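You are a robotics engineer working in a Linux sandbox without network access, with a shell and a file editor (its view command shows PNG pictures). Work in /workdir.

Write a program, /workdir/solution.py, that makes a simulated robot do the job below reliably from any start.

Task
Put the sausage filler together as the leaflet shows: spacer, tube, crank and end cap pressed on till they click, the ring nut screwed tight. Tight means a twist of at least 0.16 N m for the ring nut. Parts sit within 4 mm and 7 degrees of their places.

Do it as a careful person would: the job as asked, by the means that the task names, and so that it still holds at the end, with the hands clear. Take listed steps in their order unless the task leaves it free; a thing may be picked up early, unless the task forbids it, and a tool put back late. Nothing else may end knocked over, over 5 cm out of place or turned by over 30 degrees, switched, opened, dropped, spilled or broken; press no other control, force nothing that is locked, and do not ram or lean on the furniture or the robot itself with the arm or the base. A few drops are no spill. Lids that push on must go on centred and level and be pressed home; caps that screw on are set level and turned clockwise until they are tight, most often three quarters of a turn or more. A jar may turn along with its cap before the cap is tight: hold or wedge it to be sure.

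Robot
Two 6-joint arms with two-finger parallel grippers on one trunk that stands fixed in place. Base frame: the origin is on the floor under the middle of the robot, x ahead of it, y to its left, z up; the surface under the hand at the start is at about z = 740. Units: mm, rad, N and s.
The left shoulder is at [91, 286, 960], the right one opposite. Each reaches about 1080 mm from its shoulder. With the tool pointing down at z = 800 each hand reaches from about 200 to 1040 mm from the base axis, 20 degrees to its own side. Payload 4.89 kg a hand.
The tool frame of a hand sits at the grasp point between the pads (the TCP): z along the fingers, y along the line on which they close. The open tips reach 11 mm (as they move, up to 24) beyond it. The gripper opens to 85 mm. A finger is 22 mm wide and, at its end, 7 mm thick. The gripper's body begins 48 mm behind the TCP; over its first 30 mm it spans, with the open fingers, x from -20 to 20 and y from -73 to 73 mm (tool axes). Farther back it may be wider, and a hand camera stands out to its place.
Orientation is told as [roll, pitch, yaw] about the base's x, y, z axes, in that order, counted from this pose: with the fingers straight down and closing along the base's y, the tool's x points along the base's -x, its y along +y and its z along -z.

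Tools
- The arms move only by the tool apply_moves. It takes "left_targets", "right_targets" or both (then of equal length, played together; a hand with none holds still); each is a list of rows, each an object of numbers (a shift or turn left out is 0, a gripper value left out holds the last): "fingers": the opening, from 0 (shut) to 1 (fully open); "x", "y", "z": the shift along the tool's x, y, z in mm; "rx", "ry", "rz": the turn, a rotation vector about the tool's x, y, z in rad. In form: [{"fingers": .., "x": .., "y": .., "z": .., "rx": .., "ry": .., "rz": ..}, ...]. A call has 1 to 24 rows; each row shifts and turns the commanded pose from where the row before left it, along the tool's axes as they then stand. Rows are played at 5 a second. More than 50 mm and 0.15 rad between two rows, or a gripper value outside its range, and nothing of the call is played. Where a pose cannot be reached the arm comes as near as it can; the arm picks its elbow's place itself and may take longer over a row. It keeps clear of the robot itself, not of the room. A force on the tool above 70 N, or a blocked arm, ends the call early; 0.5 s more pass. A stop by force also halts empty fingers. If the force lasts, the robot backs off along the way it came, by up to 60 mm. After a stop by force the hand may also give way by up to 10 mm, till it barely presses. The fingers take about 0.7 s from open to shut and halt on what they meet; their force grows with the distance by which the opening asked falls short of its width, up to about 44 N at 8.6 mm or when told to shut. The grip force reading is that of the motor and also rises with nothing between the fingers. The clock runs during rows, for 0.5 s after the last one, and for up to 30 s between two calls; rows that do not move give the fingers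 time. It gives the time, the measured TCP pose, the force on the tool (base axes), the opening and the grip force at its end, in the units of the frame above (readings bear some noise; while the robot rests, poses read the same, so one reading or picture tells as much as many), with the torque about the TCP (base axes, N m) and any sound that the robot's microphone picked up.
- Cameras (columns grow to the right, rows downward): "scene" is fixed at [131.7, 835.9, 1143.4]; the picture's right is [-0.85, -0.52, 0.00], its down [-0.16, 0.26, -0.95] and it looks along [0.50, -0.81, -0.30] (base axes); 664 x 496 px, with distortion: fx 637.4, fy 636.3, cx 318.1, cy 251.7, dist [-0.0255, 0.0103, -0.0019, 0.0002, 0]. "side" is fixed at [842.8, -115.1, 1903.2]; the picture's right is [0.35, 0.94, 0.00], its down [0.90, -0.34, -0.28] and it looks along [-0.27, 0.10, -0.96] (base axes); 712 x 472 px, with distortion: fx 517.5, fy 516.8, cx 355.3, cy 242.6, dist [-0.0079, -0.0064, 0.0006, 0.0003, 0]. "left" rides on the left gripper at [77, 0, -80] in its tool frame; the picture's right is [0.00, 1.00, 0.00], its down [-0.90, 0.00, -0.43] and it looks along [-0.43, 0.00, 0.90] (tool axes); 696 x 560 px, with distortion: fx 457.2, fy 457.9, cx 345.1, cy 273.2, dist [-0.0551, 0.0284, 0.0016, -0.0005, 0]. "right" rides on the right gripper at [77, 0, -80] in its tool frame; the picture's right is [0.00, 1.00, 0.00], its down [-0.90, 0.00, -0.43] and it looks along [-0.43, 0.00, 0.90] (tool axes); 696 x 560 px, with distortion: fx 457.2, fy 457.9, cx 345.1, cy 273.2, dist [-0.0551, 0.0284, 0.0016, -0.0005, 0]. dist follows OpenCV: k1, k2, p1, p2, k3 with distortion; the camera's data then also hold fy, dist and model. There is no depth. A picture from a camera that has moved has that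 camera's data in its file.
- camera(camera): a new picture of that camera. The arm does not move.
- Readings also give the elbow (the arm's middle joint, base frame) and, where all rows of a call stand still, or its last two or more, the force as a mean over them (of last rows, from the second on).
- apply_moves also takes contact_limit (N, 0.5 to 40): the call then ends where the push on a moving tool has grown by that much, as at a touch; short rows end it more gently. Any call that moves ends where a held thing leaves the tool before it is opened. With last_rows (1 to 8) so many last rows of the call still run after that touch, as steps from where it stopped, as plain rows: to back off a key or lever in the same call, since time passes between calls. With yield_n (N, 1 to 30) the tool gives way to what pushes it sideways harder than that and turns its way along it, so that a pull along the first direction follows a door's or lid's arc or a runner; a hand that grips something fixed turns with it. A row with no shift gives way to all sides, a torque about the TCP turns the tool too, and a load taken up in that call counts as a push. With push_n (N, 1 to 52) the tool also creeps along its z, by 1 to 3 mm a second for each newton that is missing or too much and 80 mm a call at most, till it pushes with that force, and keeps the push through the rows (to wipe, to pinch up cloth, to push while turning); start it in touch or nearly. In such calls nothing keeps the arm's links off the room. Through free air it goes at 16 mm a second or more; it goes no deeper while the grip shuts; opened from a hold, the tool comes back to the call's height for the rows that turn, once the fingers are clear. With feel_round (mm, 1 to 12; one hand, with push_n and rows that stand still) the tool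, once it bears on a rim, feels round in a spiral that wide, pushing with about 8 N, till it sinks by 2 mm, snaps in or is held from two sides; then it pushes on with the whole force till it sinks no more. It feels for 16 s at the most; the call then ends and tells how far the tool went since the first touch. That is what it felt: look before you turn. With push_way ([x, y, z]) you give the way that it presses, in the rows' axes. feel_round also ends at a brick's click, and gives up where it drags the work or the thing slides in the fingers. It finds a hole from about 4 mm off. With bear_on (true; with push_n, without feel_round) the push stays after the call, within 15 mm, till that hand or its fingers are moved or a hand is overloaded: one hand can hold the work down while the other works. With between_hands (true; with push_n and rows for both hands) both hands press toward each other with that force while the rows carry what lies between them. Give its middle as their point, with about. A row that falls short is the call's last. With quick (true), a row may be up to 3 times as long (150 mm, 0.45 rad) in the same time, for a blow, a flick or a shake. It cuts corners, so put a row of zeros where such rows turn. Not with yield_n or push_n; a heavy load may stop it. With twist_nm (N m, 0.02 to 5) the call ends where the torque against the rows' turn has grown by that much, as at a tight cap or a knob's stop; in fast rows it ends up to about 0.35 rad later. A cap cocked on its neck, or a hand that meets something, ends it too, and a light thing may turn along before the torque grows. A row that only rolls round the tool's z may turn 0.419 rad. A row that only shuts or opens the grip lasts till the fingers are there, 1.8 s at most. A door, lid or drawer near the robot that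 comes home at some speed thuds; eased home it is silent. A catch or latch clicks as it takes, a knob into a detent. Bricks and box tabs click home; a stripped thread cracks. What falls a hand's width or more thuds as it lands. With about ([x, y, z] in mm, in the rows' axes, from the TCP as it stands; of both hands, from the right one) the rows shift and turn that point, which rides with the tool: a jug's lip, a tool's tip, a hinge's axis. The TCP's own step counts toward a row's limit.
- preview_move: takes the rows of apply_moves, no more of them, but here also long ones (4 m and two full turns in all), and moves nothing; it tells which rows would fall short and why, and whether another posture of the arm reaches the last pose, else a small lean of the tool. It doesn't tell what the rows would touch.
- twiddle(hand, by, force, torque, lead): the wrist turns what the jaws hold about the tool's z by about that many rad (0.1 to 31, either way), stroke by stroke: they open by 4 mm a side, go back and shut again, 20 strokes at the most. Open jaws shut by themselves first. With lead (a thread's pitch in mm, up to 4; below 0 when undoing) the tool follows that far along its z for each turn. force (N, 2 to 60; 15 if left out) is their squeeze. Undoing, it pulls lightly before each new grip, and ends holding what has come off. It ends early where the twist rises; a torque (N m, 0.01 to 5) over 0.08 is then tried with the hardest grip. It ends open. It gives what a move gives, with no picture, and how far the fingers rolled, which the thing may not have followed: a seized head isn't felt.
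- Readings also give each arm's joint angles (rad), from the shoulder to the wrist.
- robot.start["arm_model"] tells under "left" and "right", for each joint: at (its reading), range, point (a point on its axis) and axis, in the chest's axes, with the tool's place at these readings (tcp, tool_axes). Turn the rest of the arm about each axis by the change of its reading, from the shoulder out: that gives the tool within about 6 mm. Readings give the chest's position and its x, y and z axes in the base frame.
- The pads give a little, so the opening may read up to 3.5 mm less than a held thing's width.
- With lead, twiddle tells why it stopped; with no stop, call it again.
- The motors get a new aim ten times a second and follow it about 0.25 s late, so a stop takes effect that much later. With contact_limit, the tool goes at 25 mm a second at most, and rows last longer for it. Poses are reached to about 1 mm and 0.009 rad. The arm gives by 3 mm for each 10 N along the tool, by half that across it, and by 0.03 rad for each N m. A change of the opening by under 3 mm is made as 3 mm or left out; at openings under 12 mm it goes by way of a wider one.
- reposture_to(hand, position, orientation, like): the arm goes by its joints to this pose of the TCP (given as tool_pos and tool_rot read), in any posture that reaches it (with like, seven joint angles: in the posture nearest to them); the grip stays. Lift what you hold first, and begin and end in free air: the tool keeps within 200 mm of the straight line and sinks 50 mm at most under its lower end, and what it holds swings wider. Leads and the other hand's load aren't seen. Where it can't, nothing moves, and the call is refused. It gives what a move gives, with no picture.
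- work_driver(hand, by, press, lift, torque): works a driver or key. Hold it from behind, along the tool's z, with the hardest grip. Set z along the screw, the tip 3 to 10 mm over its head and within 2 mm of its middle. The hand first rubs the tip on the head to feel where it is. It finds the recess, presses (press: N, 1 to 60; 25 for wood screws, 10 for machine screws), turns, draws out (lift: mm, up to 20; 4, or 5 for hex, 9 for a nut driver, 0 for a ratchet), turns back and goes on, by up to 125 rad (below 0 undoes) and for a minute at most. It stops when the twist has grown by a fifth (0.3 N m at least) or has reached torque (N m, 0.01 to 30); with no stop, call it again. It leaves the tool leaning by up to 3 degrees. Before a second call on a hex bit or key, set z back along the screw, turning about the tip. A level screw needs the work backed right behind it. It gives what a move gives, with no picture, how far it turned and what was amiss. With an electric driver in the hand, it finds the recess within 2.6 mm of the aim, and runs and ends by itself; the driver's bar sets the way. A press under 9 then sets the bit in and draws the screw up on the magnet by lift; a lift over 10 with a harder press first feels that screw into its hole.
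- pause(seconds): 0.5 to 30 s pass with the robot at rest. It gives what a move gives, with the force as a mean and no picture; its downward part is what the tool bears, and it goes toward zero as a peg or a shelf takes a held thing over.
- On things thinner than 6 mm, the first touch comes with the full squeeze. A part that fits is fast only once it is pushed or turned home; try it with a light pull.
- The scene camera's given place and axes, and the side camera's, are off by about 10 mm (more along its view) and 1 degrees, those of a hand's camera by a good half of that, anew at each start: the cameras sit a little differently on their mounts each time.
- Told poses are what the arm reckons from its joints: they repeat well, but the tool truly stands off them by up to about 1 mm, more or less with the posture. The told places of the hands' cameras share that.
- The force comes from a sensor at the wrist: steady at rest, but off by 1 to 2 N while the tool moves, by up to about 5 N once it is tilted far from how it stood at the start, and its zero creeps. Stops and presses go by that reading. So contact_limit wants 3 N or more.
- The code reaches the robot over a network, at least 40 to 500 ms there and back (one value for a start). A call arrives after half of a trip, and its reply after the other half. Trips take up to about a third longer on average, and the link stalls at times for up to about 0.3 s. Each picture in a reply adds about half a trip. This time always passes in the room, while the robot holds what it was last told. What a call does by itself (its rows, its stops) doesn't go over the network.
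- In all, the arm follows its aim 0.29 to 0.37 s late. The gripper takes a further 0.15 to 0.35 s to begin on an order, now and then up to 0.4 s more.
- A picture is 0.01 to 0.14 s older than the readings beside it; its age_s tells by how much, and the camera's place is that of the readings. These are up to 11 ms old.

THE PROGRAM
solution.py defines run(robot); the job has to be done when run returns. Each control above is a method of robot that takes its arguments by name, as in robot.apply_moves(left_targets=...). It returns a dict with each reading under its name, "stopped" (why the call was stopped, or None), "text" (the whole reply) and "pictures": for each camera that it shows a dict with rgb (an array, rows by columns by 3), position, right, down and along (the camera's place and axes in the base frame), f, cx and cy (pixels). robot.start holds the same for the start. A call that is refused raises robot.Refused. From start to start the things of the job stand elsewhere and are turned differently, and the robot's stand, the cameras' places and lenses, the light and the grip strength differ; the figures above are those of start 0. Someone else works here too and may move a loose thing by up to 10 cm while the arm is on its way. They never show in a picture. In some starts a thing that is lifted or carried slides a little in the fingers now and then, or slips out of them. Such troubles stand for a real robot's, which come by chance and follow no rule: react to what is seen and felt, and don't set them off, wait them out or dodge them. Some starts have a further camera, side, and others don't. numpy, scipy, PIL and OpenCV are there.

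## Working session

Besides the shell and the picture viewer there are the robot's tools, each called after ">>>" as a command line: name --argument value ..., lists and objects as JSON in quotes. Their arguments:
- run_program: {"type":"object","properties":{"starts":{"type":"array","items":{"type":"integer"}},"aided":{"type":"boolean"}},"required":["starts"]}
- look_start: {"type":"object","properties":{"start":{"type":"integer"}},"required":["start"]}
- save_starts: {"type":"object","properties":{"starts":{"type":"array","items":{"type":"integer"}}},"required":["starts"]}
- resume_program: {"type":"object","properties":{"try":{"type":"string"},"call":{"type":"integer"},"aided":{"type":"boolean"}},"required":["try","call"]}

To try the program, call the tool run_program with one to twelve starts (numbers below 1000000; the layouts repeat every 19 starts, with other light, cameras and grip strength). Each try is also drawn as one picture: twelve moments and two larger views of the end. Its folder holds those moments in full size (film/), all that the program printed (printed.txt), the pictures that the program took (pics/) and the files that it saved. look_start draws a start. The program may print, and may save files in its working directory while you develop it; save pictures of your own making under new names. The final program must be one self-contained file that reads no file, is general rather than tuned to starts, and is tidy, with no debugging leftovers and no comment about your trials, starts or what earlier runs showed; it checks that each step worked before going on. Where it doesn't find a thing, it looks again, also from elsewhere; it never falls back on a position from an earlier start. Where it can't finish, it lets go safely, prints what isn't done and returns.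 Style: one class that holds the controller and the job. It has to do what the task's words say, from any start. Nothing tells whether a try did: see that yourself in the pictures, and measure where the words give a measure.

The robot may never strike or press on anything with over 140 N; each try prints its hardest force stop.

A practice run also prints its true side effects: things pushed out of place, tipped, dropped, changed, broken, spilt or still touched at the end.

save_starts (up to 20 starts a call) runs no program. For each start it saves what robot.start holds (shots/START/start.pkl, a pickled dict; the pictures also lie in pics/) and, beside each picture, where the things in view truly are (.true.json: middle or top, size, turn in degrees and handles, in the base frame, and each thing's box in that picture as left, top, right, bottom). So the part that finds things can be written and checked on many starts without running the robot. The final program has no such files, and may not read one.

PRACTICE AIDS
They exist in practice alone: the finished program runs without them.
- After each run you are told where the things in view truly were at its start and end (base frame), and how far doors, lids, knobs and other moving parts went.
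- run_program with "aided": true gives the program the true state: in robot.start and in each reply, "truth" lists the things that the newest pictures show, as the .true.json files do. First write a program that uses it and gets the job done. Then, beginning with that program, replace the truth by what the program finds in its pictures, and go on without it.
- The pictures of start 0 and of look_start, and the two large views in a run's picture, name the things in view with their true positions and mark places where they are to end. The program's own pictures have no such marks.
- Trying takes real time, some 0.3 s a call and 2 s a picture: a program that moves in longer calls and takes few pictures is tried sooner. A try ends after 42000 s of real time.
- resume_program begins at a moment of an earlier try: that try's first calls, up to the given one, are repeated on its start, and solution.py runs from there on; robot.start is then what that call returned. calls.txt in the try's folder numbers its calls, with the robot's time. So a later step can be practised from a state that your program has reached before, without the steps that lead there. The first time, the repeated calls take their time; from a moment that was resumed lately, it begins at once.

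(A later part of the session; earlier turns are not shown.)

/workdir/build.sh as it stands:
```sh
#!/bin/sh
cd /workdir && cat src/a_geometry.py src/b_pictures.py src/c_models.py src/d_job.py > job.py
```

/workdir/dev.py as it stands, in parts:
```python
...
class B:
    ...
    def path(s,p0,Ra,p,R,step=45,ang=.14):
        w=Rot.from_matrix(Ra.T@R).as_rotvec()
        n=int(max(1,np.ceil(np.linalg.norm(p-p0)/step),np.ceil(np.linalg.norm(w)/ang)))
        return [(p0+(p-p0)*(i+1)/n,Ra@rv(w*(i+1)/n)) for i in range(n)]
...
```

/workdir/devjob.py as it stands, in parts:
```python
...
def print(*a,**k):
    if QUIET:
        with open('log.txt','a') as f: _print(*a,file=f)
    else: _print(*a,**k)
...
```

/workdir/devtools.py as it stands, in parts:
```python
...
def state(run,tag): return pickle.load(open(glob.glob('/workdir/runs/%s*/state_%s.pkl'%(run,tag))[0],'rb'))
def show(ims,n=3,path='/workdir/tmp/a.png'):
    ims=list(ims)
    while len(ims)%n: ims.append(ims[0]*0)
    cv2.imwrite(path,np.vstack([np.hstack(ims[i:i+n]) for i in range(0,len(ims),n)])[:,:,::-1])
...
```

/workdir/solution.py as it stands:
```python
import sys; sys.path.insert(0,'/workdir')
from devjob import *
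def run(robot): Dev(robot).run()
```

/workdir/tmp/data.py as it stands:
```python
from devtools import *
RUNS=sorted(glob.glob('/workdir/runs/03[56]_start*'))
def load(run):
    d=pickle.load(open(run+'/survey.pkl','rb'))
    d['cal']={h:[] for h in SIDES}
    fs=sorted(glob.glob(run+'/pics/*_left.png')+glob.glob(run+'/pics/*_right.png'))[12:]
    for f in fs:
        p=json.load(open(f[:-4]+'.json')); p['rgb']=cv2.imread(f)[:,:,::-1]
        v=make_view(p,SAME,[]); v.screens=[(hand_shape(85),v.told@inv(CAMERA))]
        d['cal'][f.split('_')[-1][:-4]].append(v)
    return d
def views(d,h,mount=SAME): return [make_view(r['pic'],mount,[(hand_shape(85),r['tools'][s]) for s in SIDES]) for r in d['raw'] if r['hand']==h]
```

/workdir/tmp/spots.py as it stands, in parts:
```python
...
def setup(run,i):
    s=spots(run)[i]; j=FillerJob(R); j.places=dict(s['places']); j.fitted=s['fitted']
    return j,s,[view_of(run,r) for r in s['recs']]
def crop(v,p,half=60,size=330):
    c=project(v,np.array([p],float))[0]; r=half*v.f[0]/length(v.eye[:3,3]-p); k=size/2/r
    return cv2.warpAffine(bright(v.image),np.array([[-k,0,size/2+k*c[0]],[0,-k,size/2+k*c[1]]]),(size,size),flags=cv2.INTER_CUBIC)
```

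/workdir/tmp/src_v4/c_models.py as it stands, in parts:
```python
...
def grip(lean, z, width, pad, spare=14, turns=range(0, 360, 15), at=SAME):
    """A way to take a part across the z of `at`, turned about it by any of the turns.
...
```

```bash
cd /workdir && cat src/a_geometry.py; cat devjob.py; cat tmp/st.py tmp/spots.py
```

```text
"""Puts the sausage filler together, step by step as its leaflet shows.

Every part has a small solid model. The hand cameras find the parts by matching the models' edges, and the same
models keep the hands clear of what lies about. Lengths are in mm, and angles in degrees unless they are the robot's.
"""
import collections
import functools
import itertools
from types import SimpleNamespace as Data

import cv2
import numpy as np
from scipy.optimize import least_squares
from scipy.spatial import cKDTree
from scipy.spatial.transform import Rotation

EX, EY, EZ = np.eye(3)
SAME = np.eye(4)
TABLE = 740


# ---------------------------------------------------------------- poses (4 x 4)

def length(v):
    return np.linalg.norm(v, axis=-1)


def unit(v):
    return np.asarray(v, float) / (length(v)[..., None] + 1e-12)


def pose(place=(0, 0, 0), axes=np.eye(3)):
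    T = np.eye(4)
    T[:3, :3], T[:3, 3] = axes, place
    return T


def shift(x=0, y=0, z=0):
    return pose((x, y, z))


def turn(axis, degrees):
    return pose(axes=cv2.Rodrigues(np.radians(degrees) * unit(axis))[0])


def twist(v):
    """The pose for a shift and a rotation vector."""
    return pose(v[:3], cv2.Rodrigues(np.array(v[3:], float))[0])


def untwist(T):
    return np.r_[T[:3, 3], Rotation.from_matrix(T[:3, :3]).as_rotvec()]


def inv(T):
    return pose(-T[:3, :3].T @ T[:3, 3], T[:3, :3].T)


def moved(T, points):
    return np.asarray(points, float) @ T[:3, :3].T + T[:3, 3]


def frame(z, y, place=(0, 0, 0)):
    """The pose with this z axis and with its y axis as near as can be to y."""
    z = unit(z)
    x = unit(np.cross(y, z))
    return pose(place, np.c_[x, np.cross(z, x), z])


def angle(a, b):
    return np.degrees(np.arccos(np.clip(unit(a) @ unit(b), -1, 1)))


def heading(v):
    return np.degrees(np.arctan2(v[1], v[0]))


def along_path(start, waypoints, stride=45.0, swing=0.14):
    """The poses on straight lines from start through the waypoints, at most a stride and a swing (rad) apart."""
    poses = []
    for end in waypoints:
        step = untwist(inv(start) @ end)
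        count = int(max(length(step[:3]) / stride, length(step[3:]) / swing)) + 1
        poses += [start @ twist(step * (i + 1) / count) for i in range(count)]
        start = end
    return poses


# ---------------------------------------------------------------- solids

def changed(data, **news):
    return Data(**{**vars(data), **news})


def lathe(section, at=SAME, soft=()):
    """A turned solid round the z of `at`; the soft corners of its (r, z) section show no edge."""
    a = np.array(section, float)
    b = np.roll(a, -1, 0)
    normals = unit((b - a)[:, ::-1] * (1, -1))
    normals *= np.sign(np.sum(a[:, 0] * b[:, 1] - a[:, 1] * b[:, 0]))
    return Data(kind="lathe", a=a, b=b, normals=normals, at=at, back=inv(at), soft=soft)


def block(x, y, z, at=SAME):
    lo, hi = np.sort(np.array([x, y, z], float)).T
    return Data(kind="block", lo=lo, hi=hi, at=at, back=inv(at))


def ring(radius, at):
    """A circle that shows as an edge and fills no room."""
    return Data(kind="ring", radius=radius, at=at, back=inv(at))


def circle_samples(r, z, step):
    count = max(12, int(2 * np.pi * r / step))
    t = np.arange(count) * 2 * np.pi / count
    return np.c_[r * np.cos(t), r * np.sin(t), z + 0 * t], np.c_[-np.sin(t), np.cos(t), 0 * t]


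def line_samples(p, q, step):
    count = int(length(q - p) / step + 0.5)
    return p + (np.arange(count)[:, None] + 0.5) / max(count, 1) * (q - p), np.tile(unit(q - p), (count, 1))


def solid_edges(solid, eye, step):
    """Points and tangents on the edges and outlines of a solid, for an eye at this place."""
    eye = moved(solid.back, eye)
    runs = []
    if solid.kind == "ring":
        runs.append(circle_samples(solid.radius, 0, step))
    elif solid.kind == "lathe":
        far, bearing = np.hypot(*eye[:2]), np.arctan2(eye[1], eye[0])
        for i, ((r, z), (r2, z2), (nr, nz)) in enumerate(zip(solid.a, solid.b, solid.normals)):
            if r > 0:
                points, tangents = circle_samples(r, z, step)
                if i in solid.soft:
                    facing = solid.normals[[i - 1, i]] @ [points[:, :2] @ eye[:2] / r - r, eye[2] - points[:, 2]]
                    edge = facing[0] * facing[1] < 0
                    points, tangents = points[edge], tangents[edge]
                runs.append((points, tangents))
            if nr > 0.05:
                cosine = (r * nr - nz * (eye[2] - z)) / (nr * max(far, 1e-6))
                for side in (-1, 1) if abs(cosine) < 1 else ():
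                    t = bearing + side * np.arccos(cosine)
                    out = np.array([np.cos(t), np.sin(t), 0])
                    runs.append(line_samples(r * out + z * EZ, r2 * out + z2 * EZ, step))
    else:
        for axis, high in itertools.product(range(3), ((0, 0), (0, 1), (1, 0), (1, 1))):
            p, q = (np.where(np.insert(high, axis, end), solid.hi, solid.lo) for end in (0, 1))
            runs.append(line_samples(p, q, step))
    points, tangents = (np.vstack(run) for run in zip(*runs))
    return moved(solid.at, points), tangents @ solid.at[:3, :3].T


def hidden_by(solid, points, eye):
    """Which of the points the solid hides from the eye."""
    if solid.kind == "ring":
        return np.zeros(len(points), bool)
    p = moved(solid.back, points)
    d = moved(solid.back, eye) - p
    far, d = length(d), unit(d) + 1e-12
    if solid.kind == "block":
        t = np.sort([(solid.lo + 0.02 - p) / d, (solid.hi - 0.02 - p) / d], 0)
        return np.minimum(t[1].min(1), far) > np.maximum(t[0].max(1), 0.3)
    nr, nz = solid.normals.T
    offset = np.sum(solid.normals * solid.a, 1) - nz * p[:, 2:]
    slope = -nz * d[:, 2:]
    a = nr ** 2 * np.sum(d[:, :2] ** 2, 1)[:, None] - slope ** 2 + 1e-14
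    b = nr ** 2 * np.sum(d[:, :2] * p[:, :2], 1)[:, None] - slope * offset
    c = nr ** 2 * np.sum(p[:, :2] ** 2, 1)[:, None] - offset ** 2
    square = np.where(nr == 0, 0, b * b - a * c)
    lo, hi = np.minimum(solid.a, solid.b) - 1e-3, np.maximum(solid.a, solid.b) + 1e-3
    hidden = np.zeros(len(p), bool)
    for sign in (-1, 1):
        t = (-b + sign * np.sqrt(np.abs(square))) / a
        r = np.hypot(p[:, :1] + t * d[:, :1], p[:, 1:2] + t * d[:, 1:2])
        z = p[:, 2:] + t * d[:, 2:]
        hidden |= np.any((square >= 0) & (t > 0.3) & (t < far[:, None]) & (r >= lo[:, 0]) & (r <= hi[:, 0])
                         & (z >= lo[:, 1]) & (z <= hi[:, 1]), 1)
    return hidden


def distance_to(solid, points):
    """How far the points are from a solid; below zero inside it."""
    if solid.kind == "ring":
        return np.full(len(points), np.inf)
    p = moved(solid.back, points)
    if solid.kind == "block":
        out = np.maximum(solid.lo - p, p - solid.hi)
        return length(np.maximum(out, 0)) + np.minimum(out.max(1), 0)
    p = np.c_[length(p[:, :2]), p[:, 2]][:, None]
    run = solid.b - solid.a
    t = np.clip(np.sum((p - solid.a) * run, 2) / np.sum(run * run, 1), 0, 1)
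    crossed = (((solid.a[:, 1] > p[..., 1]) != (solid.b[:, 1] > p[..., 1]))
               & (solid.a[:, 0] + (p[..., 1] - solid.a[:, 1]) * run[:, 0] / (run[:, 1] + 1e-12) > p[..., 0]))
    return length(p - solid.a - t[..., None] * run).min(1) * np.where(crossed.sum(1) % 2, -1, 1)


def shape(solids, hull=()):
    """A thing made of solids. Those of its hull fill room and hide what is behind them, but show no edges."""
    bulk = [*solids, *hull]
    cloud = np.vstack([solid_edges(changed(solid, soft=()), eye, 7.0)[0] for solid in bulk for eye in 1e4 * np.eye(3)])
    cloud = cloud[np.unique(np.round(cloud / 3), axis=0, return_index=True)[1]]
    middle = (cloud.min(0) + cloud.max(0)) / 2
    return Data(solids=solids, bulk=bulk, cloud=cloud, middle=middle, radius=length(cloud - middle).max() + 5)


def joined(items):
    """One shape from several, each at its pose."""
    def placed(solid, T):
        return changed(solid, at=T @ solid.at, back=inv(T @ solid.at))

    return shape([placed(solid, T) for thing, T in items for solid in thing.solids],
                 [placed(solid, T) for thing, T in items for solid in thing.bulk[len(thing.solids):]])


"""Dev harness round job.py: logging, truth, debug overlays, state for resume."""
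import sys, os, pickle, time, glob
sys.path.insert(0,'/workdir')
import job
from job import *
from lib0 import bright
import builtins
_print=builtins.print
QUIET=os.path.basename(os.getcwd())!='workdir'
def print(*a,**k):
    if QUIET:
        with open('log.txt','a') as f: _print(*a,file=f)
    else: _print(*a,**k)
np.set_printoptions(precision=2,suppress=True,linewidth=170)
NAMES={'filler stand':'stand','filler barrel':'barrel','feed auger':'auger','feed hopper':'hopper','meat pusher':'pusher','star spacer':'spacer','sausage tube':'tube','hand crank':'crank'}
class Wrap:
    def __init__(s,r):
        s.r=r; s.start=r.start; s.Refused=r.Refused; s.n=0; s.truth={}; s.note(r.start); s.loud=False; s.npic=0
    def note(s,r):
        for t in r.get('truth') or []: s.truth[NAMES.get(t['name'],t['name'])]=t
    def __getattr__(s,k):
        def f(**a):
            r=getattr(s.r,k)(**a); s.n+=1; s.note(r)
            if k=='camera': s.npic+=1
            extra={q:v for q,v in r.items() if not q.startswith(('left','right','chest')) and q not in('t','text','pictures','truth','stopped','taken') and not q.startswith(('stopped','stops so','a touch'))}
            odd=[l for l in r['text'].split('\n') if not l.startswith(('left','right','chest','t:','stopped in row','stops so','heard','a touch'))]
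            if odd and k!='camera': extra['TEXT']=odd
            if k!='camera' and (s.loud or r['stopped'] or extra or 'last_rows' in a):
                for h in SIDES:
                    if h+'_targets' in a or a.get('hand')==h:
                        print('  #%d t%.1f'%(s.n,r['t']),h[0],len(a.get(h+'_targets',())),{q:v for q,v in a.items() if 'targets' not in q and q!='push_way'} or '',r[h+'_tool_pos'],'F',r.get(h+'_mean force',r[h+'_wrist_force']),'T',r[h+'_torque'],'w',r[h+'_gripper_width'],(r['stopped'] or '').split('; the commanded')[0].replace('the force on the tool changed by as much as was asked','CONTACT'),extra or '')
            return r
        return f
def overlay(v,items,size=420,pad=14):
    uv=[project(v,moved(T,edges(s,T,v,scr,1.5)[0])) for s,T,scr in items]; a=np.vstack(uv)
    if not len(a): return cv2.resize(bright(v.image)[::-1,::-1],(size,size))
    c=(a.max(0)+a.min(0))/2; r=(a.max(0)-a.min(0)).max()/2+pad
    k=size/2/r; A=np.array([[-k,0,size/2+k*c[0]],[0,-k,size/2+k*c[1]]])
    im=cv2.warpAffine(bright(v.image),A,(size,size),flags=cv2.INTER_CUBIC)
    for p in uv[0]@A[:,:2].T+A[:,2]: cv2.circle(im,tuple(np.round(p*16).astype(int)),10,(0,255,255),-1,cv2.LINE_AA,4)
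    return im
_fit=job.fit; NF=[0]
def name_of(thing): return next((n for n,p in THINGS.items() if p is thing),'filler')
def logged_fit(thing,guess,views,pivot,spread,screens=(),**k):
    t0=time.time(); f=_fit(thing,guess,views,pivot,spread,screens,**k); T,share=f.pose,f.share; n=name_of(thing)
    d=untwist(inv(pivot)@T@inv(guess)@pivot); NF[0]+=1
    print('  fit%03d'%NF[0],n,'share %.2f'%share,'d',d[:3],np.degrees(d[3:]),'mid',moved(T,thing.middle),'swell %.3f'%(np.linalg.norm(f.swollen[:3,0])-1),'%.1fs'%(time.time()-t0))
    if os.path.basename(os.getcwd())!='workdir':
        im=overlay(views[-1],[(thing,T,screens)])
        if len(views)>1: im[-150:,:150]=overlay(views[0],[(thing,T,screens)],150)
        cv2.putText(im,'%d %s %.2f'%(NF[0],n,share),(4,16),0,.55,(255,255,0),2)
        cv2.imwrite('fit%03d.jpg'%NF[0],im[:,:,::-1])
    return f
job.fit=logged_fit
def true_pose(n,t):
    c=np.array(t['centre'],float); yaw=t['yaw']
    if n=='barrel': return shift(c[0],c[1],t['foot_top_z'][1]-69.5)@turn(EZ,yaw)
    if n=='auger': return shift(*c)@turn(EZ,yaw-90)@LYING@shift(z=-64)
    if n=='lock pin': return shift(*c)@turn(EZ,yaw+90)@LYING@shift(z=-33)
    T=shift(c[0],c[1],t['foot_top_z'][0])@turn(EZ,yaw)
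    return T@shift(-36) if n=='crank' else T
KEYS=('mounts','zero','places','loads','fitted','astray','clicked','catches','surveys','bias','aims','cameras')
LOGGED=('survey','find','calibrate','take','release','set_down','find_tumbled','lay_anew','fetch','offer','slide','touch','shove','squeeze','press_crank','press_cap','hold_auger','screw','regrip','confirm','set_stand','put_on','park')
class Dev(FillerJob):
    def __init__(s,robot):
        w=Wrap(robot)
        if not {'left','right'}<=set(w.start.get('pictures') or {}):
            w.start={**pickle.load(open('/workdir/shots/0/start.pkl','rb')),**{k:v for k,v in w.start.items() if k!='pictures'}}
        super().__init__(w); s.stop_after=None; s.spots=[]
    def save(s,tag):
        d={k:getattr(s,k) for k in KEYS}; d['n']=s.robot.n; d['truth']=s.robot.truth; d['reply']={k:v for k,v in s.reply.items() if k!='pictures'}
        pickle.dump(d,open('state_%s.pkl'%tag.replace(' ','_'),'wb')); print('== saved',tag,'call',s.robot.n,'t',s.reply['t'])
    def load(s,run,tag):
        d=pickle.load(open(glob.glob('/workdir/runs/%s*/state_%s.pkl'%(run,tag.replace(' ','_')))[0],'rb'))
        for k in KEYS: setattr(s,k,d.get(k,getattr(s,k)))
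        s.robot.n=d['n']; s.robot.truth=d['truth']
        s.reply=s.robot.pause(seconds=.5)
    def look(s,hand):
        v=super().look(hand); v.rec=dict(n=s.robot.n,hand=hand,tools={h:s.tool(h) for h in SIDES},widths={h:s.width(h) for h in SIDES},mount=s.mounts[hand]); return v
    def spot(s,name,views,corners,rests):
        t0=time.time(); loud=len(rests)<4
        if not loud: job.fit=_fit
        try: r=super().spot(name,views,corners,rests)
        finally: job.fit=logged_fit
        if not loud:
            s.spots.append(dict(name=name,recs=[v.rec for v in views],corners=corners,places=dict(s.places),fitted=list(s.fitted),truth=s.robot.truth.get(name),best=r[0].pose))
            pickle.dump(s.spots,open('spots.pkl','wb'))
            print('  spot%d'%(len(s.spots)-1),name,' '.join('%.2f(%.0f,%.0f,%.0f t%.0f)'%(f.share,*moved(f.pose,THINGS[name].middle),angle(f.pose[:3,2],EZ)) for f in r[:5]),'%.0fs'%(time.time()-t0))
        return r
    def tell(s,*names):
        for n in names:
            t=s.robot.truth.get(n)
            if t: print('  truth',n,t['centre'],'yaw',t['yaw'],'tilt',t['tilt'],t['foot_top_z'])
    def persist(s,step,*a):
        tag=a[0] if a and step.__name__=='put_on' else step.__name__
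        ok=super().persist(step,*a)
        if tag!='park': s.save(tag)
        if tag==s.stop_after: raise Done
        return ok
    def go_on(s,after):
        names=list(PARTS); names=names[names.index(after)+1:]
        for n in names:
            if not s.persist(s.put_on,n): job.print('Not done',n); break
        for h in SIDES: s.persist(s.park,h)
class Done(Exception): pass
def _logged(name):
    f=getattr(FillerJob,name)
    def g(s,*a,**k):
        if name!='park': print('#%d t%.0f'%(s.robot.n,s.reply['t']),name.upper(),*[x for x in a if isinstance(x,(str,int,float))])
        r=f(s,*a,**k)
        if name=='find' and a[0] in s.places: print('  found',a[0],moved(s.places[a[0]],THINGS[a[0]].middle),'z',s.places[a[0]][:3,2]); s.tell(a[0])
        if name=='take': print('  width',s.width(a[0]))
        if name in('slide','shove'): print('  gap %.1f'%s.gap(a[0]))
        if name in('touch','hold_auger'): print('  went %.1f'%r)
        return r
    g.__name__=name
    return g
for _n in LOGGED: setattr(Dev,_n,_logged(_n))
def both(*a):
    _print(*a)
    if QUIET: print('!!',*a)
job.print=both if not os.path.exists("/workdir/HUSH") else (lambda *a: print("!!",*a))
sys=__import__('sys'); sys.path.insert(0,'/workdir/tmp')
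from mock import *
def restore(run,tag):
    d=pickle.load(open(glob.glob('/workdir/runs/%s*/state_%s.pkl'%(run,tag))[0],'rb'))
    j=FillerJob(R)
    for k in ('places','bias','aims','reply','fitted','loads','mounts'): setattr(j,k,d[k])
    j.truth=d['truth']; return j
def why2(j,h,T,opening,load=None):
    b,m=j.balls(h,[T],opening,load); b=b[0]; out=[]
    if m.min()<0: out.append('arm%s'%m[0].round(1))
    for n,X in j.places.items():
        d=np.min([distance_to(s,moved(inv(X),b[:,:3])) for s in THINGS[n].bulk],0)-b[:,3]
        if d.min()<0: out.append('%s %.1f(r%.0f)'%(n,d.min(),b[np.argmin(d),3]))
    return ','.join(out) or 'ok'
from devtools import *
import devjob; job.fit=devjob._fit
class R: start=pickle.load(open('/workdir/shots/0/start.pkl','rb'))
def spots(run): return pickle.load(open(glob.glob('/workdir/runs/%s*/spots.pkl'%run)[0],'rb'))
def view_of(run,r):
    return make_view(picture_at(run,r['n']),r['mount'],[(hand_shape(r['widths'][h]),r['tools'][h]) for h in SIDES])
def setup(run,i):
    s=spots(run)[i]; j=FillerJob(R); j.places=dict(s['places']); j.fitted=s['fitted']
    return j,s,[view_of(run,r) for r in s['recs']]
def crop(v,p,half=60,size=330):
    c=project(v,np.array([p],float))[0]; r=half*v.f[0]/length(v.eye[:3,3]-p); k=size/2/r
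    return cv2.warpAffine(bright(v.image),np.array([[-k,0,size/2+k*c[0]],[0,-k,size/2+k*c[1]]]),(size,size),flags=cv2.INTER_CUBIC)
```

```bash
cd /workdir && grep -n "saved tube" runs/067_start106/log.txt; awk '/saved tube/{f=1} f' runs/067_start106/log.txt | grep -v "^  fit" | cut -c1-230 | head -120
```

```text
351:== saved tube call 252 t 583.4
== saved tube call 252 t 583.4
#252 t583 PUT_ON ring nut
#253 t588 FETCH ring nut
#253 t588 TAKE left ring nut
  width 58.4
#263 t611 OFFER ring nut
#269 t626 SLIDE ring nut
  #271 t629.2 l 24 {'contact_limit': 6} [657.6, 176.3, 876.7] F [-0.5, -0.4, 0.4] T [0.06, -0.04, 0.04] w 38.4 stopped in row 8 (left hand): the held thing left the tool {'heard': 'thud'}
!! Trouble: the ring nut has slipped out of the fingers.
#272 t631 FIND ring nut
#272 t631 SURVEY left
#282 t647 FIND_TUMBLED ring nut left
  spot2 ring nut 0.63(876,677,770 t90) 0.63(876,677,770 t90) 0.62(876,678,770 t90) 0.61(876,678,770 t90) 0.61(878,681,770 t90) 6s
  spot3 ring nut 0.44(914,701,772 t120) 0.43(913,701,773 t120) 0.43(913,701,773 t120) 0.35(864,699,770 t90) 0.35(864,699,770 t90) 5s
  spot4 ring nut 0.43(904,632,773 t77) 0.42(904,632,774 t77) 0.39(885,680,774 t63) 0.37(903,632,773 t79) 0.35(898,644,774 t60) 4s
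  spot5 ring nut 0.41(937,590,774 t105) 0.38(938,590,774 t105) 0.38(937,589,773 t104) 0.34(927,619,773 t60) 0.34(936,589,774 t104) 4s
#306 t714 SURVEY left
#316 t735 FIND_TUMBLED ring nut left
  spot6 ring nut 0.56(904,600,770 t90) 0.55(904,600,770 t90) 0.55(904,600,770 t90) 0.55(905,601,770 t90) 0.54(905,601,770 t90) 5s
  spot7 ring nut 0.40(895,641,774 t59) 0.39(896,641,775 t59) 0.39(896,640,776 t61) 0.39(895,640,775 t60) 0.39(937,637,773 t119) 4s
  spot8 ring nut 0.40(794,-141,778 t131) 0.38(794,-141,778 t131) 0.37(794,-144,778 t131) 0.34(775,-101,780 t105) 0.34(761,-142,772 t45) 4s
#330 t776 SURVEY right
#341 t801 FIND_TUMBLED ring nut right
  spot9 ring nut 0.56(507,-258,770 t90) 0.56(507,-258,770 t90) 0.55(506,-259,770 t90) 0.50(508,-260,770 t90) 0.49(798,-146,759 t7) 7s
  spot10 ring nut 0.46(485,-225,770 t90) 0.46(485,-225,770 t90) 0.45(485,-225,770 t90) 0.45(485,-259,770 t90) 0.45(485,-259,770 t90) 6s
  spot11 ring nut 0.42(788,-144,774 t90) 0.41(788,-144,774 t90) 0.41(788,-144,774 t90) 0.40(788,-144,774 t90) 0.39(788,-143,774 t90) 5s
  spot12 ring nut 0.51(846,-275,773 t68) 0.47(846,-288,773 t67) 0.40(845,-286,773 t117) 0.38(846,-273,773 t65) 0.38(841,-277,774 t62) 4s
  found ring nut [ 846.18 -274.75  773.43] z [ 0.93 -0.02  0.38]
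  truth ring nut [626.0, 122.0, 772.0] yaw 94.0 tilt 0 [757.0, 787.0]
#365 t864 PUT_ON ring nut
#366 t873 FETCH ring nut
#366 t873 LAY_ANEW ring nut
#366 t873 TAKE right ring nut
!! Trouble: the ring nut is not where it was.
#368 t879 FIND ring nut
#368 t879 SURVEY left
#379 t900 FIND_TUMBLED ring nut left
  spot13 ring nut 0.57(899,646,773 t117) 0.54(900,644,773 t115) 0.53(899,643,773 t115) 0.52(901,645,773 t114) 0.51(883,634,775 t109) 5s
  spot14 ring nut 0.44(903,632,773 t77) 0.42(904,633,773 t77) 0.42(903,633,773 t77) 0.40(941,680,777 t56) 0.38(938,683,773 t120) 4s
  spot15 ring nut 0.33(814,-143,779 t109) 0.33(815,-143,779 t109) 0.32(814,-142,778 t107) 0.31(815,-142,778 t108) 0.29(791,-142,759 t5) 4s
  spot16 ring nut 0.36(892,641,773 t105) 0.36(893,641,772 t105) 0.34(892,640,772 t106) 0.34(863,700,770 t90) 0.34(863,700,770 t90) 4s
#401 t966 SURVEY left
#411 t987 FIND_TUMBLED ring nut left
  spot17 ring nut 0.59(883,633,778 t110) 0.59(883,634,776 t110) 0.57(883,633,778 t110) 0.51(896,588,770 t90) 0.51(896,588,770 t90) 5s
  spot18 ring nut 0.44(905,633,774 t77) 0.43(905,633,774 t78) 0.41(905,633,775 t77) 0.40(895,643,773 t58) 0.37(912,634,770 t90) 4s
  spot19 ring nut 0.32(816,-143,779 t110) 0.31(815,-142,778 t107) 0.30(814,-144,780 t109) 0.29(815,-141,779 t107) 0.28(792,-142,756 t1) 4s
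  spot20 ring nut 0.35(916,608,773 t75) 0.34(917,608,773 t75) 0.34(931,605,770 t90) 0.34(931,605,770 t90) 0.34(916,610,773 t74) 4s
#433 t1052 SURVEY right
#444 t1074 FIND_TUMBLED ring nut right
  spot21 ring nut 0.54(640,134,756 t3) 0.54(640,134,756 t2) 0.54(640,134,756 t2) 0.54(640,134,756 t3) 0.54(639,134,756 t3) 5s
  spot22 ring nut 0.37(634,121,763 t10) 0.37(634,121,763 t10) 0.37(634,121,763 t10) 0.35(635,121,762 t12) 0.35(638,122,757 t3) 6s
  spot23 ring nut 0.28(804,-140,769 t33) 0.28(794,-141,774 t77) 0.25(804,-138,770 t36) 0.25(792,-151,764 t16) 0.25(775,-148,782 t74) 6s
  spot24 ring nut 0.38(894,-580,774 t63) 0.37(894,-576,774 t63) 0.37(894,-575,774 t63) 0.27(883,-564,770 t90) 0.27(883,-564,770 t90) 6s
!! Trouble: the ring nut is nowhere to be seen.
#468 t1141 FIND ring nut
#468 t1141 SURVEY left
#479 t1164 FIND_TUMBLED ring nut left
  spot25 ring nut 0.60(880,656,770 t90) 0.60(880,656,770 t90) 0.60(878,656,770 t90) 0.59(879,656,770 t90) 0.59(879,656,770 t90) 6s
  spot26 ring nut 0.40(902,630,773 t76) 0.40(901,630,773 t76) 0.40(902,631,773 t76) 0.38(903,631,773 t78) 0.36(896,643,773 t61) 5s
  spot27 ring nut 0.41(905,637,772 t105) 0.40(906,635,772 t104) 0.38(907,637,773 t103) 0.37(927,622,772 t105) 0.36(938,591,772 t106) 4s
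  spot28 ring nut 0.50(905,236,777 t121) 0.50(905,234,777 t121) 0.50(906,234,775 t121) 0.49(905,233,777 t121) 0.49(911,172,772 t121) 4s
  found ring nut [899.67 207.68 775.57] z [0.95 0.   0.32]
  truth ring nut [626.0, 122.0, 772.0] yaw 94.0 tilt 0 [757.0, 787.0]
#503 t1232 PUT_ON ring nut
#503 t1232 FETCH ring nut
#503 t1232 LAY_ANEW ring nut
#503 t1232 TAKE left ring nut
!! Trouble: the ring nut is not where it was.
#505 t1245 FIND ring nut
#505 t1245 SURVEY left
#515 t1263 FIND_TUMBLED ring nut left
  spot29 ring nut 0.58(905,601,770 t90) 0.57(905,601,770 t90) 0.56(906,601,770 t90) 0.55(904,600,770 t90) 0.55(904,600,770 t90) 5s
  spot30 ring nut 0.44(903,634,772 t105) 0.44(902,631,774 t105) 0.44(903,634,772 t105) 0.39(892,642,776 t61) 0.38(909,630,778 t107) 5s
  spot31 ring nut 0.43(750,-144,772 t47) 0.43(751,-143,772 t47) 0.39(753,-144,772 t48) 0.37(751,-143,772 t47) 0.34(773,-101,779 t105) 5s
#529 t1306 SURVEY left
#539 t1329 FIND_TUMBLED ring nut left
  spot32 ring nut 0.75(626,121,771 t4) 0.73(626,120,771 t5) 0.71(626,120,770 t8) 0.59(627,117,769 t16) 0.54(903,599,770 t90) 6s
  spot33 ring nut 0.77(626,121,771 t2) 0.73(626,121,772 t2) 0.72(626,121,771 t2) 0.62(627,119,768 t6) 0.44(630,115,768 t27) 5s
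  found ring nut [626.24 121.12 770.59] z [-0.02  0.03  1.  ]
  truth ring nut [626.0, 122.0, 772.0] yaw 94.0 tilt 0 [757.0, 787.0]
#547 t1350 PUT_ON ring nut
#547 t1350 FETCH ring nut
#547 t1350 TAKE left ring nut
  width 58.4
#556 t1376 OFFER ring nut
!! Trouble: the left hand has no free way to the barrel.
  #557 t1392.4 l 12 {'contact_limit': 15} [620.4, 139.0, 846.6] F [-3.8, 11.1, -2.4] T [-0.19, 0.05, 0.55] w 58.4 stopped in row 8 (left hand): CONTACT 
#557 t1392 PUT_ON ring nut
#557 t1392 OFFER ring nut
!! Trouble: the left hand has no free way to the barrel.
== saved ring nut call 557 t 1392.4
#557 t1392 SET_DOWN left
!! Trouble: the left hand has no free way.
#558 t1412 SET_DOWN left
!! Trouble: the left hand has no free way.
#558 t1412 SET_DOWN left
!! Trouble: the left hand has no free way.
#558 t1412 SET_DOWN left
!! Trouble: the left hand has no free way.
#558 t1412 SET_DOWN left
!! Trouble: the left hand has no free way.
#558 t1412 SET_DOWN left
!! Trouble: the left hand has no free way.
== saved put_back call 558 t 1411.8
#558 t1412 SET_DOWN left
!! Trouble: the left hand has no free way.
#558 t1412 SET_DOWN left
!! Trouble: the left hand has no free way.
#558 t1412 SET_DOWN left
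!! Trouble: the left hand has no free way.
#558 t1412 SET_DOWN left
!! Trouble: the left hand has no free way.
#558 t1412 SET_DOWN left
!! Trouble: the left hand has no free way.
#558 t1412 SET_DOWN left
!! Trouble: the left hand has no free way.
#558 t1412 SET_DOWN left
!! Trouble: the left hand has no free way.
#558 t1412 SET_DOWN left
!! Trouble: the left hand has no free way.
```

```bash
cd /workdir && ls runs/067_start106 | grep -v "^fit" | head -40; cat devtools.py; cat ed.py; cat tmp/mock.py
```

```text
calls.txt
film
film.png
log.txt
pics
printed.txt
solution.py
spots.pkl
state_auger.pkl
state_barrel.pkl
state_lock_pin.pkl
state_put_back.pkl
state_ring_nut.pkl
state_set_stand.pkl
state_spacer.pkl
state_take_stock.pkl
state_tube.pkl
from devjob import *
import json
def picture(run,n):
    f=glob.glob('/workdir/runs/%s*/pics/%03d_*.png'%(run,n))[0]
    p=json.load(open(f[:-4]+'.json')); p['rgb']=cv2.imread(f)[:,:,::-1]; p['hand']=f.split('_')[-1][:-4]; return p
def state(run,tag): return pickle.load(open(glob.glob('/workdir/runs/%s*/state_%s.pkl'%(run,tag))[0],'rb'))
def show(ims,n=3,path='/workdir/tmp/a.png'):
    ims=list(ims)
    while len(ims)%n: ims.append(ims[0]*0)
    cv2.imwrite(path,np.vstack([np.hstack(ims[i:i+n]) for i in range(0,len(ims),n)])[:,:,::-1])
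@functools.cache
def numbering(run):
    d=glob.glob('/workdir/runs/%s*'%run)[0]
    ns=sorted(n for n in (int(os.path.basename(f).split('_')[0]) for f in glob.glob(d+'/pics/*.png')) if n)
    return dict(zip([int(l.split()[0]) for l in open(d+'/calls.txt') if 'camera' in l],ns))
def picture_at(run,call): return picture(run,numbering(run)[call])
"""tiny edit helper: with edit('d') as e: e.rep(a,b); e.between(a,b,new)"""
import glob,contextlib,os
class E:
    def rep(s,a,b):
        assert s.s.count(a)>=1, a
        s.s=s.s.replace(a,b)
    def between(s,a,b,new):
        i=s.s.index(a); j=s.s.index(b,i) if b else len(s.s); s.s=s.s[:i]+new+s.s[j:]
@contextlib.contextmanager
def edit(k):
    p=glob.glob('/workdir/src/%s_*.py'%k)[0] if len(k)==1 else '/workdir/'+k
    e=E(); e.s=open(p).read(); yield e; open(p,'w').write(e.s); os.system('/workdir/build.sh')
sys=__import__('sys'); sys.path.insert(0,'/workdir/tmp')
from data import *
P=pickle.load(open('/workdir/tmp/places.pkl','rb'))
class R: start=pickle.load(open('/workdir/shots/0/start.pkl','rb'))
class Mock(FillerJob):
    def tool(s,h): return shift(500,400*SIDES[h],1020)@DOWN
    def take(s,h,n,g): s.g=g
    def set_down(s,h,T): s.T=T; s.h=h
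    def calibrate(s,h): pass
def upto(start,name):
    j=Mock(R); j.places=dict(P[[r for r in RUNS if r.endswith(str(start))][0]]); del j.places['unseen']
    j.places["leaflet"]=shift(max(j.places[n][0,3] for n in TRAYS)+205,0,TABLE)
    j.set_stand(); j.places['stand']=j.T
    for n in list(PARTS)[1:list(PARTS).index(name)]: j.places[n]=j.seat(n)
    return j
def why(j,h,T,opening):
    b,m=j.balls(h,[T],opening); b=b[0]; out=[]
    if m.min()<0: out.append('arm%s'%m[0].round(1))
    for n,X in j.places.items():
        d=np.min([distance_to(s,moved(inv(X),b[:,:3])) for s in THINGS[n].bulk],0)-b[:,3]
        if d.min()<0: out.append('%s %.1f(r%.0f)'%(n,d.min(),b[np.argmin(d),3]))
    return ','.join(out) or 'ok'
```

```bash
cd /workdir && for f in $(grep -l "slipped out" runs/*/log.txt); do if ! grep -q chaos $(dirname $f)/solution.py; then echo "== $f"; grep -B8 "slipped out" $f | grep -v "^  fit" | grep -E "^#|left the tool|slipped" | tail -4 | cut -c1-200; fi; done 2>/dev/null | head -90; ls -d runs/*_start* | wc -l
```

```text
== runs/038_start38/log.txt
#380 t790 LAY_ANEW crank
#380 t790 TAKE right crank
  #388 t811.9 r 4  [605.4, -200.3, 807.4] F [-0.3, 0.1, 0.0] T [-0.01, -0.07, -0.03] w 0.0 stopped in row 3 (right hand): the held thing left the tool 
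!! Trouble: the crank has slipped out of the fingers.
== runs/045_start40/log.txt
#225 t534 TAKE left ring nut
#234 t557 OFFER ring nut
  #235 t559.4 l 24  [702.3, 447.1, 866.8] F [0.2, -0.4, -0.8] T [-0.01, 0.06, -0.04] w 0.0 stopped in row 5 (left hand): the held thing left the tool 
!! Trouble: the ring nut has slipped out of the fingers.
== runs/046_start49/log.txt
#103 t202 TAKE right thrust collar
skip thrust collar the thrust collar has slipped out of the fingers
== runs/049_start74/log.txt
#348 t808 RELEASE right
#350 t812 TAKE right crank
  #359 t834.0 r 4  [669.4, -485.2, 811.4] F [-1.4, -2.1, -0.4] T [0.24, -0.16, 0.1] w 0.0 stopped in row 4 (right hand): the held thing left the tool 
!! Trouble: the crank has slipped out of the fingers.
== runs/049_start82/log.txt
#43 t78 TAKE left stand
#51 t126 SET_DOWN left
  #52 t127.8 l 5  [733.8, 0.5, 872.1] F [-0.2, 0.6, 0.2] T [-0.06, 0.01, -0.01] w 0.0 stopped in row 5 (left hand): the held thing left the tool 
!! Trouble: the stand has slipped out of the fingers.
== runs/053_start76/log.txt
#435 t1072 FETCH hopper
#435 t1072 TAKE right hopper
  #443 t1093.5 r 4  [606.4, -508.4, 844.7] F [-0.3, 0.1, -0.2] T [0.01, -0.04, 0.0] w 0.0 stopped in row 4 (right hand): the held thing left the tool 
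!! Trouble: the hopper has slipped out of the fingers.
== runs/058_start86/log.txt
#88 t213 FETCH barrel
#88 t213 TAKE right barrel
  #97 t236.1 r 4  [842.7, -150.2, 901.5] F [1.2, 0.3, -0.3] T [0.0, 0.12, 0.17] w 29.1 stopped in row 4 (right hand): the held thing left the tool 
!! Trouble: the barrel has slipped out of the fingers.
== runs/059_start91/log.txt
#463 t999 TAKE right hopper
#472 t1023 OFFER hopper
  #473 t1025.2 r 10  [657.9, -196.1, 925.2] F [0.1, -1.3, 0.0] T [0.12, -0.07, 0.13] w 0.0 stopped in row 6 (right hand): the held thing left the tool 
!! Trouble: the hopper has slipped out of the fingers.
== runs/065_start1042/log.txt
#256 t503 FETCH ring nut
#256 t503 TAKE left ring nut
  #266 t522.4 l 4  [657.5, 300.7, 814.7] F [0.8, 0.9, -1.6] T [-0.28, 0.06, -0.08] w 4.8 stopped in row 4 (left hand): the held thing left the tool 
!! Trouble: the ring nut has slipped out of the fingers.
== runs/066_start108/log.txt
#47 t74 TAKE left stand
#57 t110 SET_DOWN left
  #58 t111.7 l 5  [661.4, 2.5, 851.2] F [0.6, -0.7, -1.0] T [0.05, 0.11, -0.01] w 0.0 stopped in row 5 (left hand): the held thing left the tool 
!! Trouble: the stand has slipped out of the fingers.
== runs/067_start105/log.txt
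#465 t1083 TAKE right crank
#474 t1102 OFFER crank
  #475 t1103.7 r 17  [655.1, -335.3, 871.3] F [0.1, 0.4, -0.5] T [-0.01, 0.04, 0.05] w 0.0 stopped in row 5 (right hand): the held thing left the tool 
!! Trouble: the crank has slipped out of the fingers.
== runs/067_start106/log.txt
#263 t611 OFFER ring nut
#269 t626 SLIDE ring nut
  #271 t629.2 l 24 {'contact_limit': 6} [657.6, 176.3, 876.7] F [-0.5, -0.4, 0.4] T [0.06, -0.04, 0.04] w 38.4 stopped in row 8 (left hand): the held thing left the tool {'heard': 'thud'}
!! Trouble: the ring nut has slipped out of the fingers.
156
```

```bash
cd /workdir && cat > tmp/t1.py <<'E'
sys=__import__('sys'); sys.path.insert(0,'/workdir/tmp')
from spots import *
d=state('067_start106','tube')
for n in ('stand','barrel','tube'): print(n,d['places'][n][:3,3], d['truth'][n])
j,s,vs=setup('067_start106',33)
p=np.array([626,122,772.])
ims=[crop(v,p,90,400) for v in vs]
j,s,vs=setup('067_start106',2)
ims+=[crop(v,p,90,400) for v in vs]
show(ims,3)
E
./py tmp/t1.py
```

```text
stand [660.29  45.27 738.88] {'name': 'filler stand', 'centre': [661.0, 46.0, 790.0], 'size': [160.0, 130.0, 100.0], 'yaw': -90.0, 'tilt': 0, 'foot_top_z': [740.0, 840.0]}
barrel [660.08  41.46 867.38] {'name': 'filler barrel', 'centre': [660.0, 41.0, 875.0], 'size': [126.0, 46.0, 88.0], 'yaw': -100.0, 'tilt': 90, 'foot_top_z': [811.0, 938.0]}
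tube [659.71  87.76 867.32] {'name': 'sausage tube', 'centre': [659.0, 126.0, 868.0], 'size': [45.0, 45.0, 76.0], 'yaw': -180.0, 'tilt': 90, 'foot_top_z': [844.0, 892.0]}
```

View /workdir/tmp/a.png

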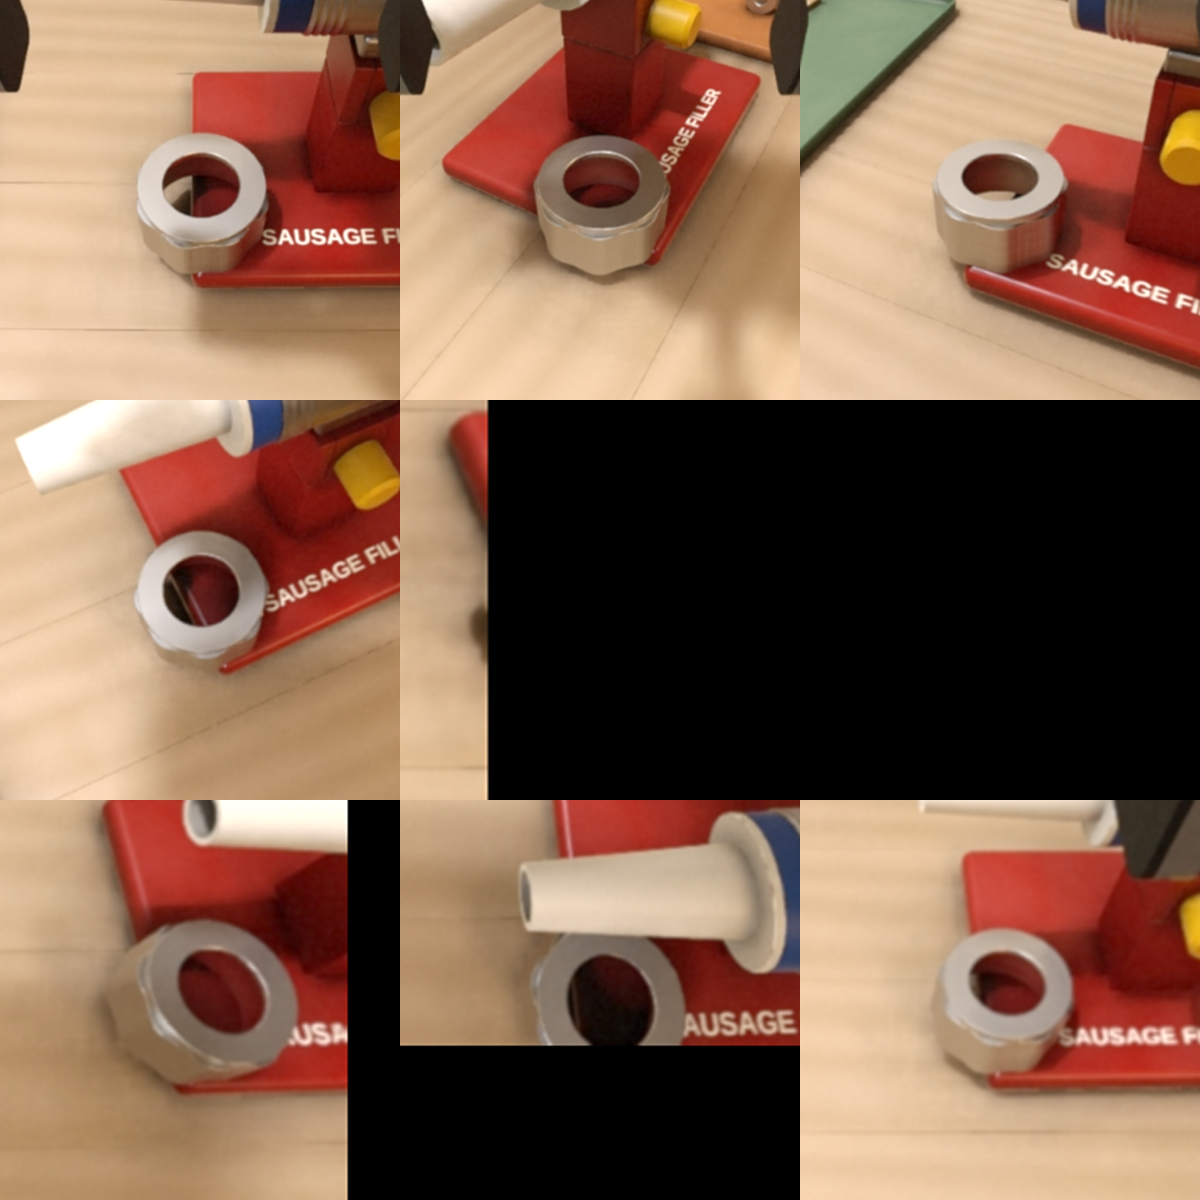

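```bash
cd /workdir && cat > tmp/t1.py <<'E'
sys=__import__('sys'); sys.path.insert(0,'/workdir/tmp')
from spots import *
d=state('067_start106','tube')
print(d['truth']['ring nut'], d['places']['ring nut'][:3,3])
d=state('067_start106','ring_nut')
print(d['truth']['ring nut'], d['truth']['stand'], d['loads']['left'].home.round(2), (d['loads']['left'].home@d['loads']['left'].grip.tool).round(2))
E
./py tmp/t1.py; grep -n "floor(" src/d_job.py; grep -c . runs/*/spots.pkl 2>/dev/null | wc -l; ls runs/*/spots.pkl; sed -n 1,40p exp_chaos.py
```

```text
{'name': 'ring nut', 'centre': [620.0, 417.0, 759.0], 'size': [59.0, 59.0, 30.0], 'yaw': -60.0, 'tilt': 0, 'foot_top_z': [744.0, 774.0]} [620.46 417.07 744.1 ]
{'name': 'ring nut', 'centre': [623.0, 133.0, 836.0], 'size': [59.0, 59.0, 30.0], 'yaw': 95.0, 'tilt': 1, 'foot_top_z': [821.0, 852.0]} {'name': 'filler stand', 'centre': [663.0, 49.0, 790.0], 'size': [160.0, 130.0, 100.0], 'yaw': -91.0, 'tilt': 0, 'foot_top_z': [740.0, 840.0]} [[ -0.2    0.98  -0.03 626.17]
 [ -0.98  -0.2    0.01 121.45]
 [  0.     0.03   1.   756.59]
 [  0.     0.     0.     1.  ]] [[  0.21  -0.95   0.24 623.63]
 [ -0.66  -0.32  -0.68 127.28]
 [  0.72  -0.02  -0.7  781.95]
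 [  0.     0.     0.     1.  ]]
207:    def floor(self, place):
228:        floor = TABLE if name in TRAYS else self.floor(middle)
255:                rise = 0 if name in TRAYS else self.floor(middles[i]) - TABLE
533:            T = shift(*spot, self.floor((*spot, 0))) @ turn(EZ, yaw) @ rest
39
runs/047_start53/spots.pkl
runs/047_start54/spots.pkl
runs/048_start48/spots.pkl
runs/049_start70/spots.pkl
runs/049_start71/spots.pkl
runs/049_start72/spots.pkl
runs/049_start73/spots.pkl
runs/049_start74/spots.pkl
runs/051_start70/spots.pkl
runs/053_start64/spots.pkl
runs/053_start76/spots.pkl
runs/053_start82/spots.pkl
runs/058_start80/spots.pkl
runs/058_start81/spots.pkl
runs/058_start86/spots.pkl
runs/059_start84/spots.pkl
runs/059_start86/spots.pkl
runs/059_start87/spots.pkl
runs/059_start91/spots.pkl
runs/059_start92/spots.pkl
runs/060_start100/spots.pkl
runs/060_start94/spots.pkl
runs/060_start95/spots.pkl
runs/060_start99/spots.pkl
runs/065_start1000/spots.pkl
runs/065_start1018/spots.pkl
runs/065_start102/spots.pkl
runs/065_start1032/spots.pkl
runs/065_start1042/spots.pkl
runs/065_start99/spots.pkl
runs/066_start104/spots.pkl
runs/066_start108/spots.pkl
runs/066_start109/spots.pkl
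runs/066_start99/spots.pkl
runs/067_start105/spots.pkl
runs/067_start106/spots.pkl
runs/067_start110/spots.pkl
runs/067_start111/spots.pkl
runs/067_start113/spots.pkl
import sys; sys.path.insert(0,'/workdir')
from devjob import *
class D(Dev):
    def seat(s,name): return s.places['stand']@ON_STAND@PARTS[name].seat
    def again(s,name):
        h=PARTS[name].hand; s.park(OTHER[h])
        if h not in s.loads: s.fetch(name)
        if name not in s.dropped:
            s.dropped.add(name); R=s.aims[h][:3,:3]
            s.move(h,[shift(*rng.uniform((-30,-30,5),(30,30,50)))@s.aims[h]@turn(rng.normal(size=3),rng.uniform(0,25))])
            del s.loads[h]; s.astray.add(name)
            s.play({h:[np.r_[(R.T@(rng.uniform(-15,5),-10*SIDES[h],20)),0,0,0]]*4},min(85,s.width(h)+25))
            raise Trouble('DROP '+name)
        s.move(h,[shift(z=40)@s.aims[h]]); s.sight_load(h,[s.look(h)]); s.tell(name)
        print('GOT',name,untwist(s.loads[h].pose@s.loads[h].grip.tool)*(1,1,1,57,57,57))
        s.put_back()
def run(robot):
    global rng
    rng=np.random.default_rng(int(os.getcwd().split('start')[-1]))
    j=D(robot); j.dropped=set()
    j.persist(j.take_stock); j.persist(j.set_stand)
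    for n in ['ring nut','spacer','tube','lock pin','auger','end cap','thrust collar','crank','pusher','hopper','barrel']:
        if not j.persist(j.again,n): print('FAILED',n); j.astray.clear(); j.persist(j.put_back)
```

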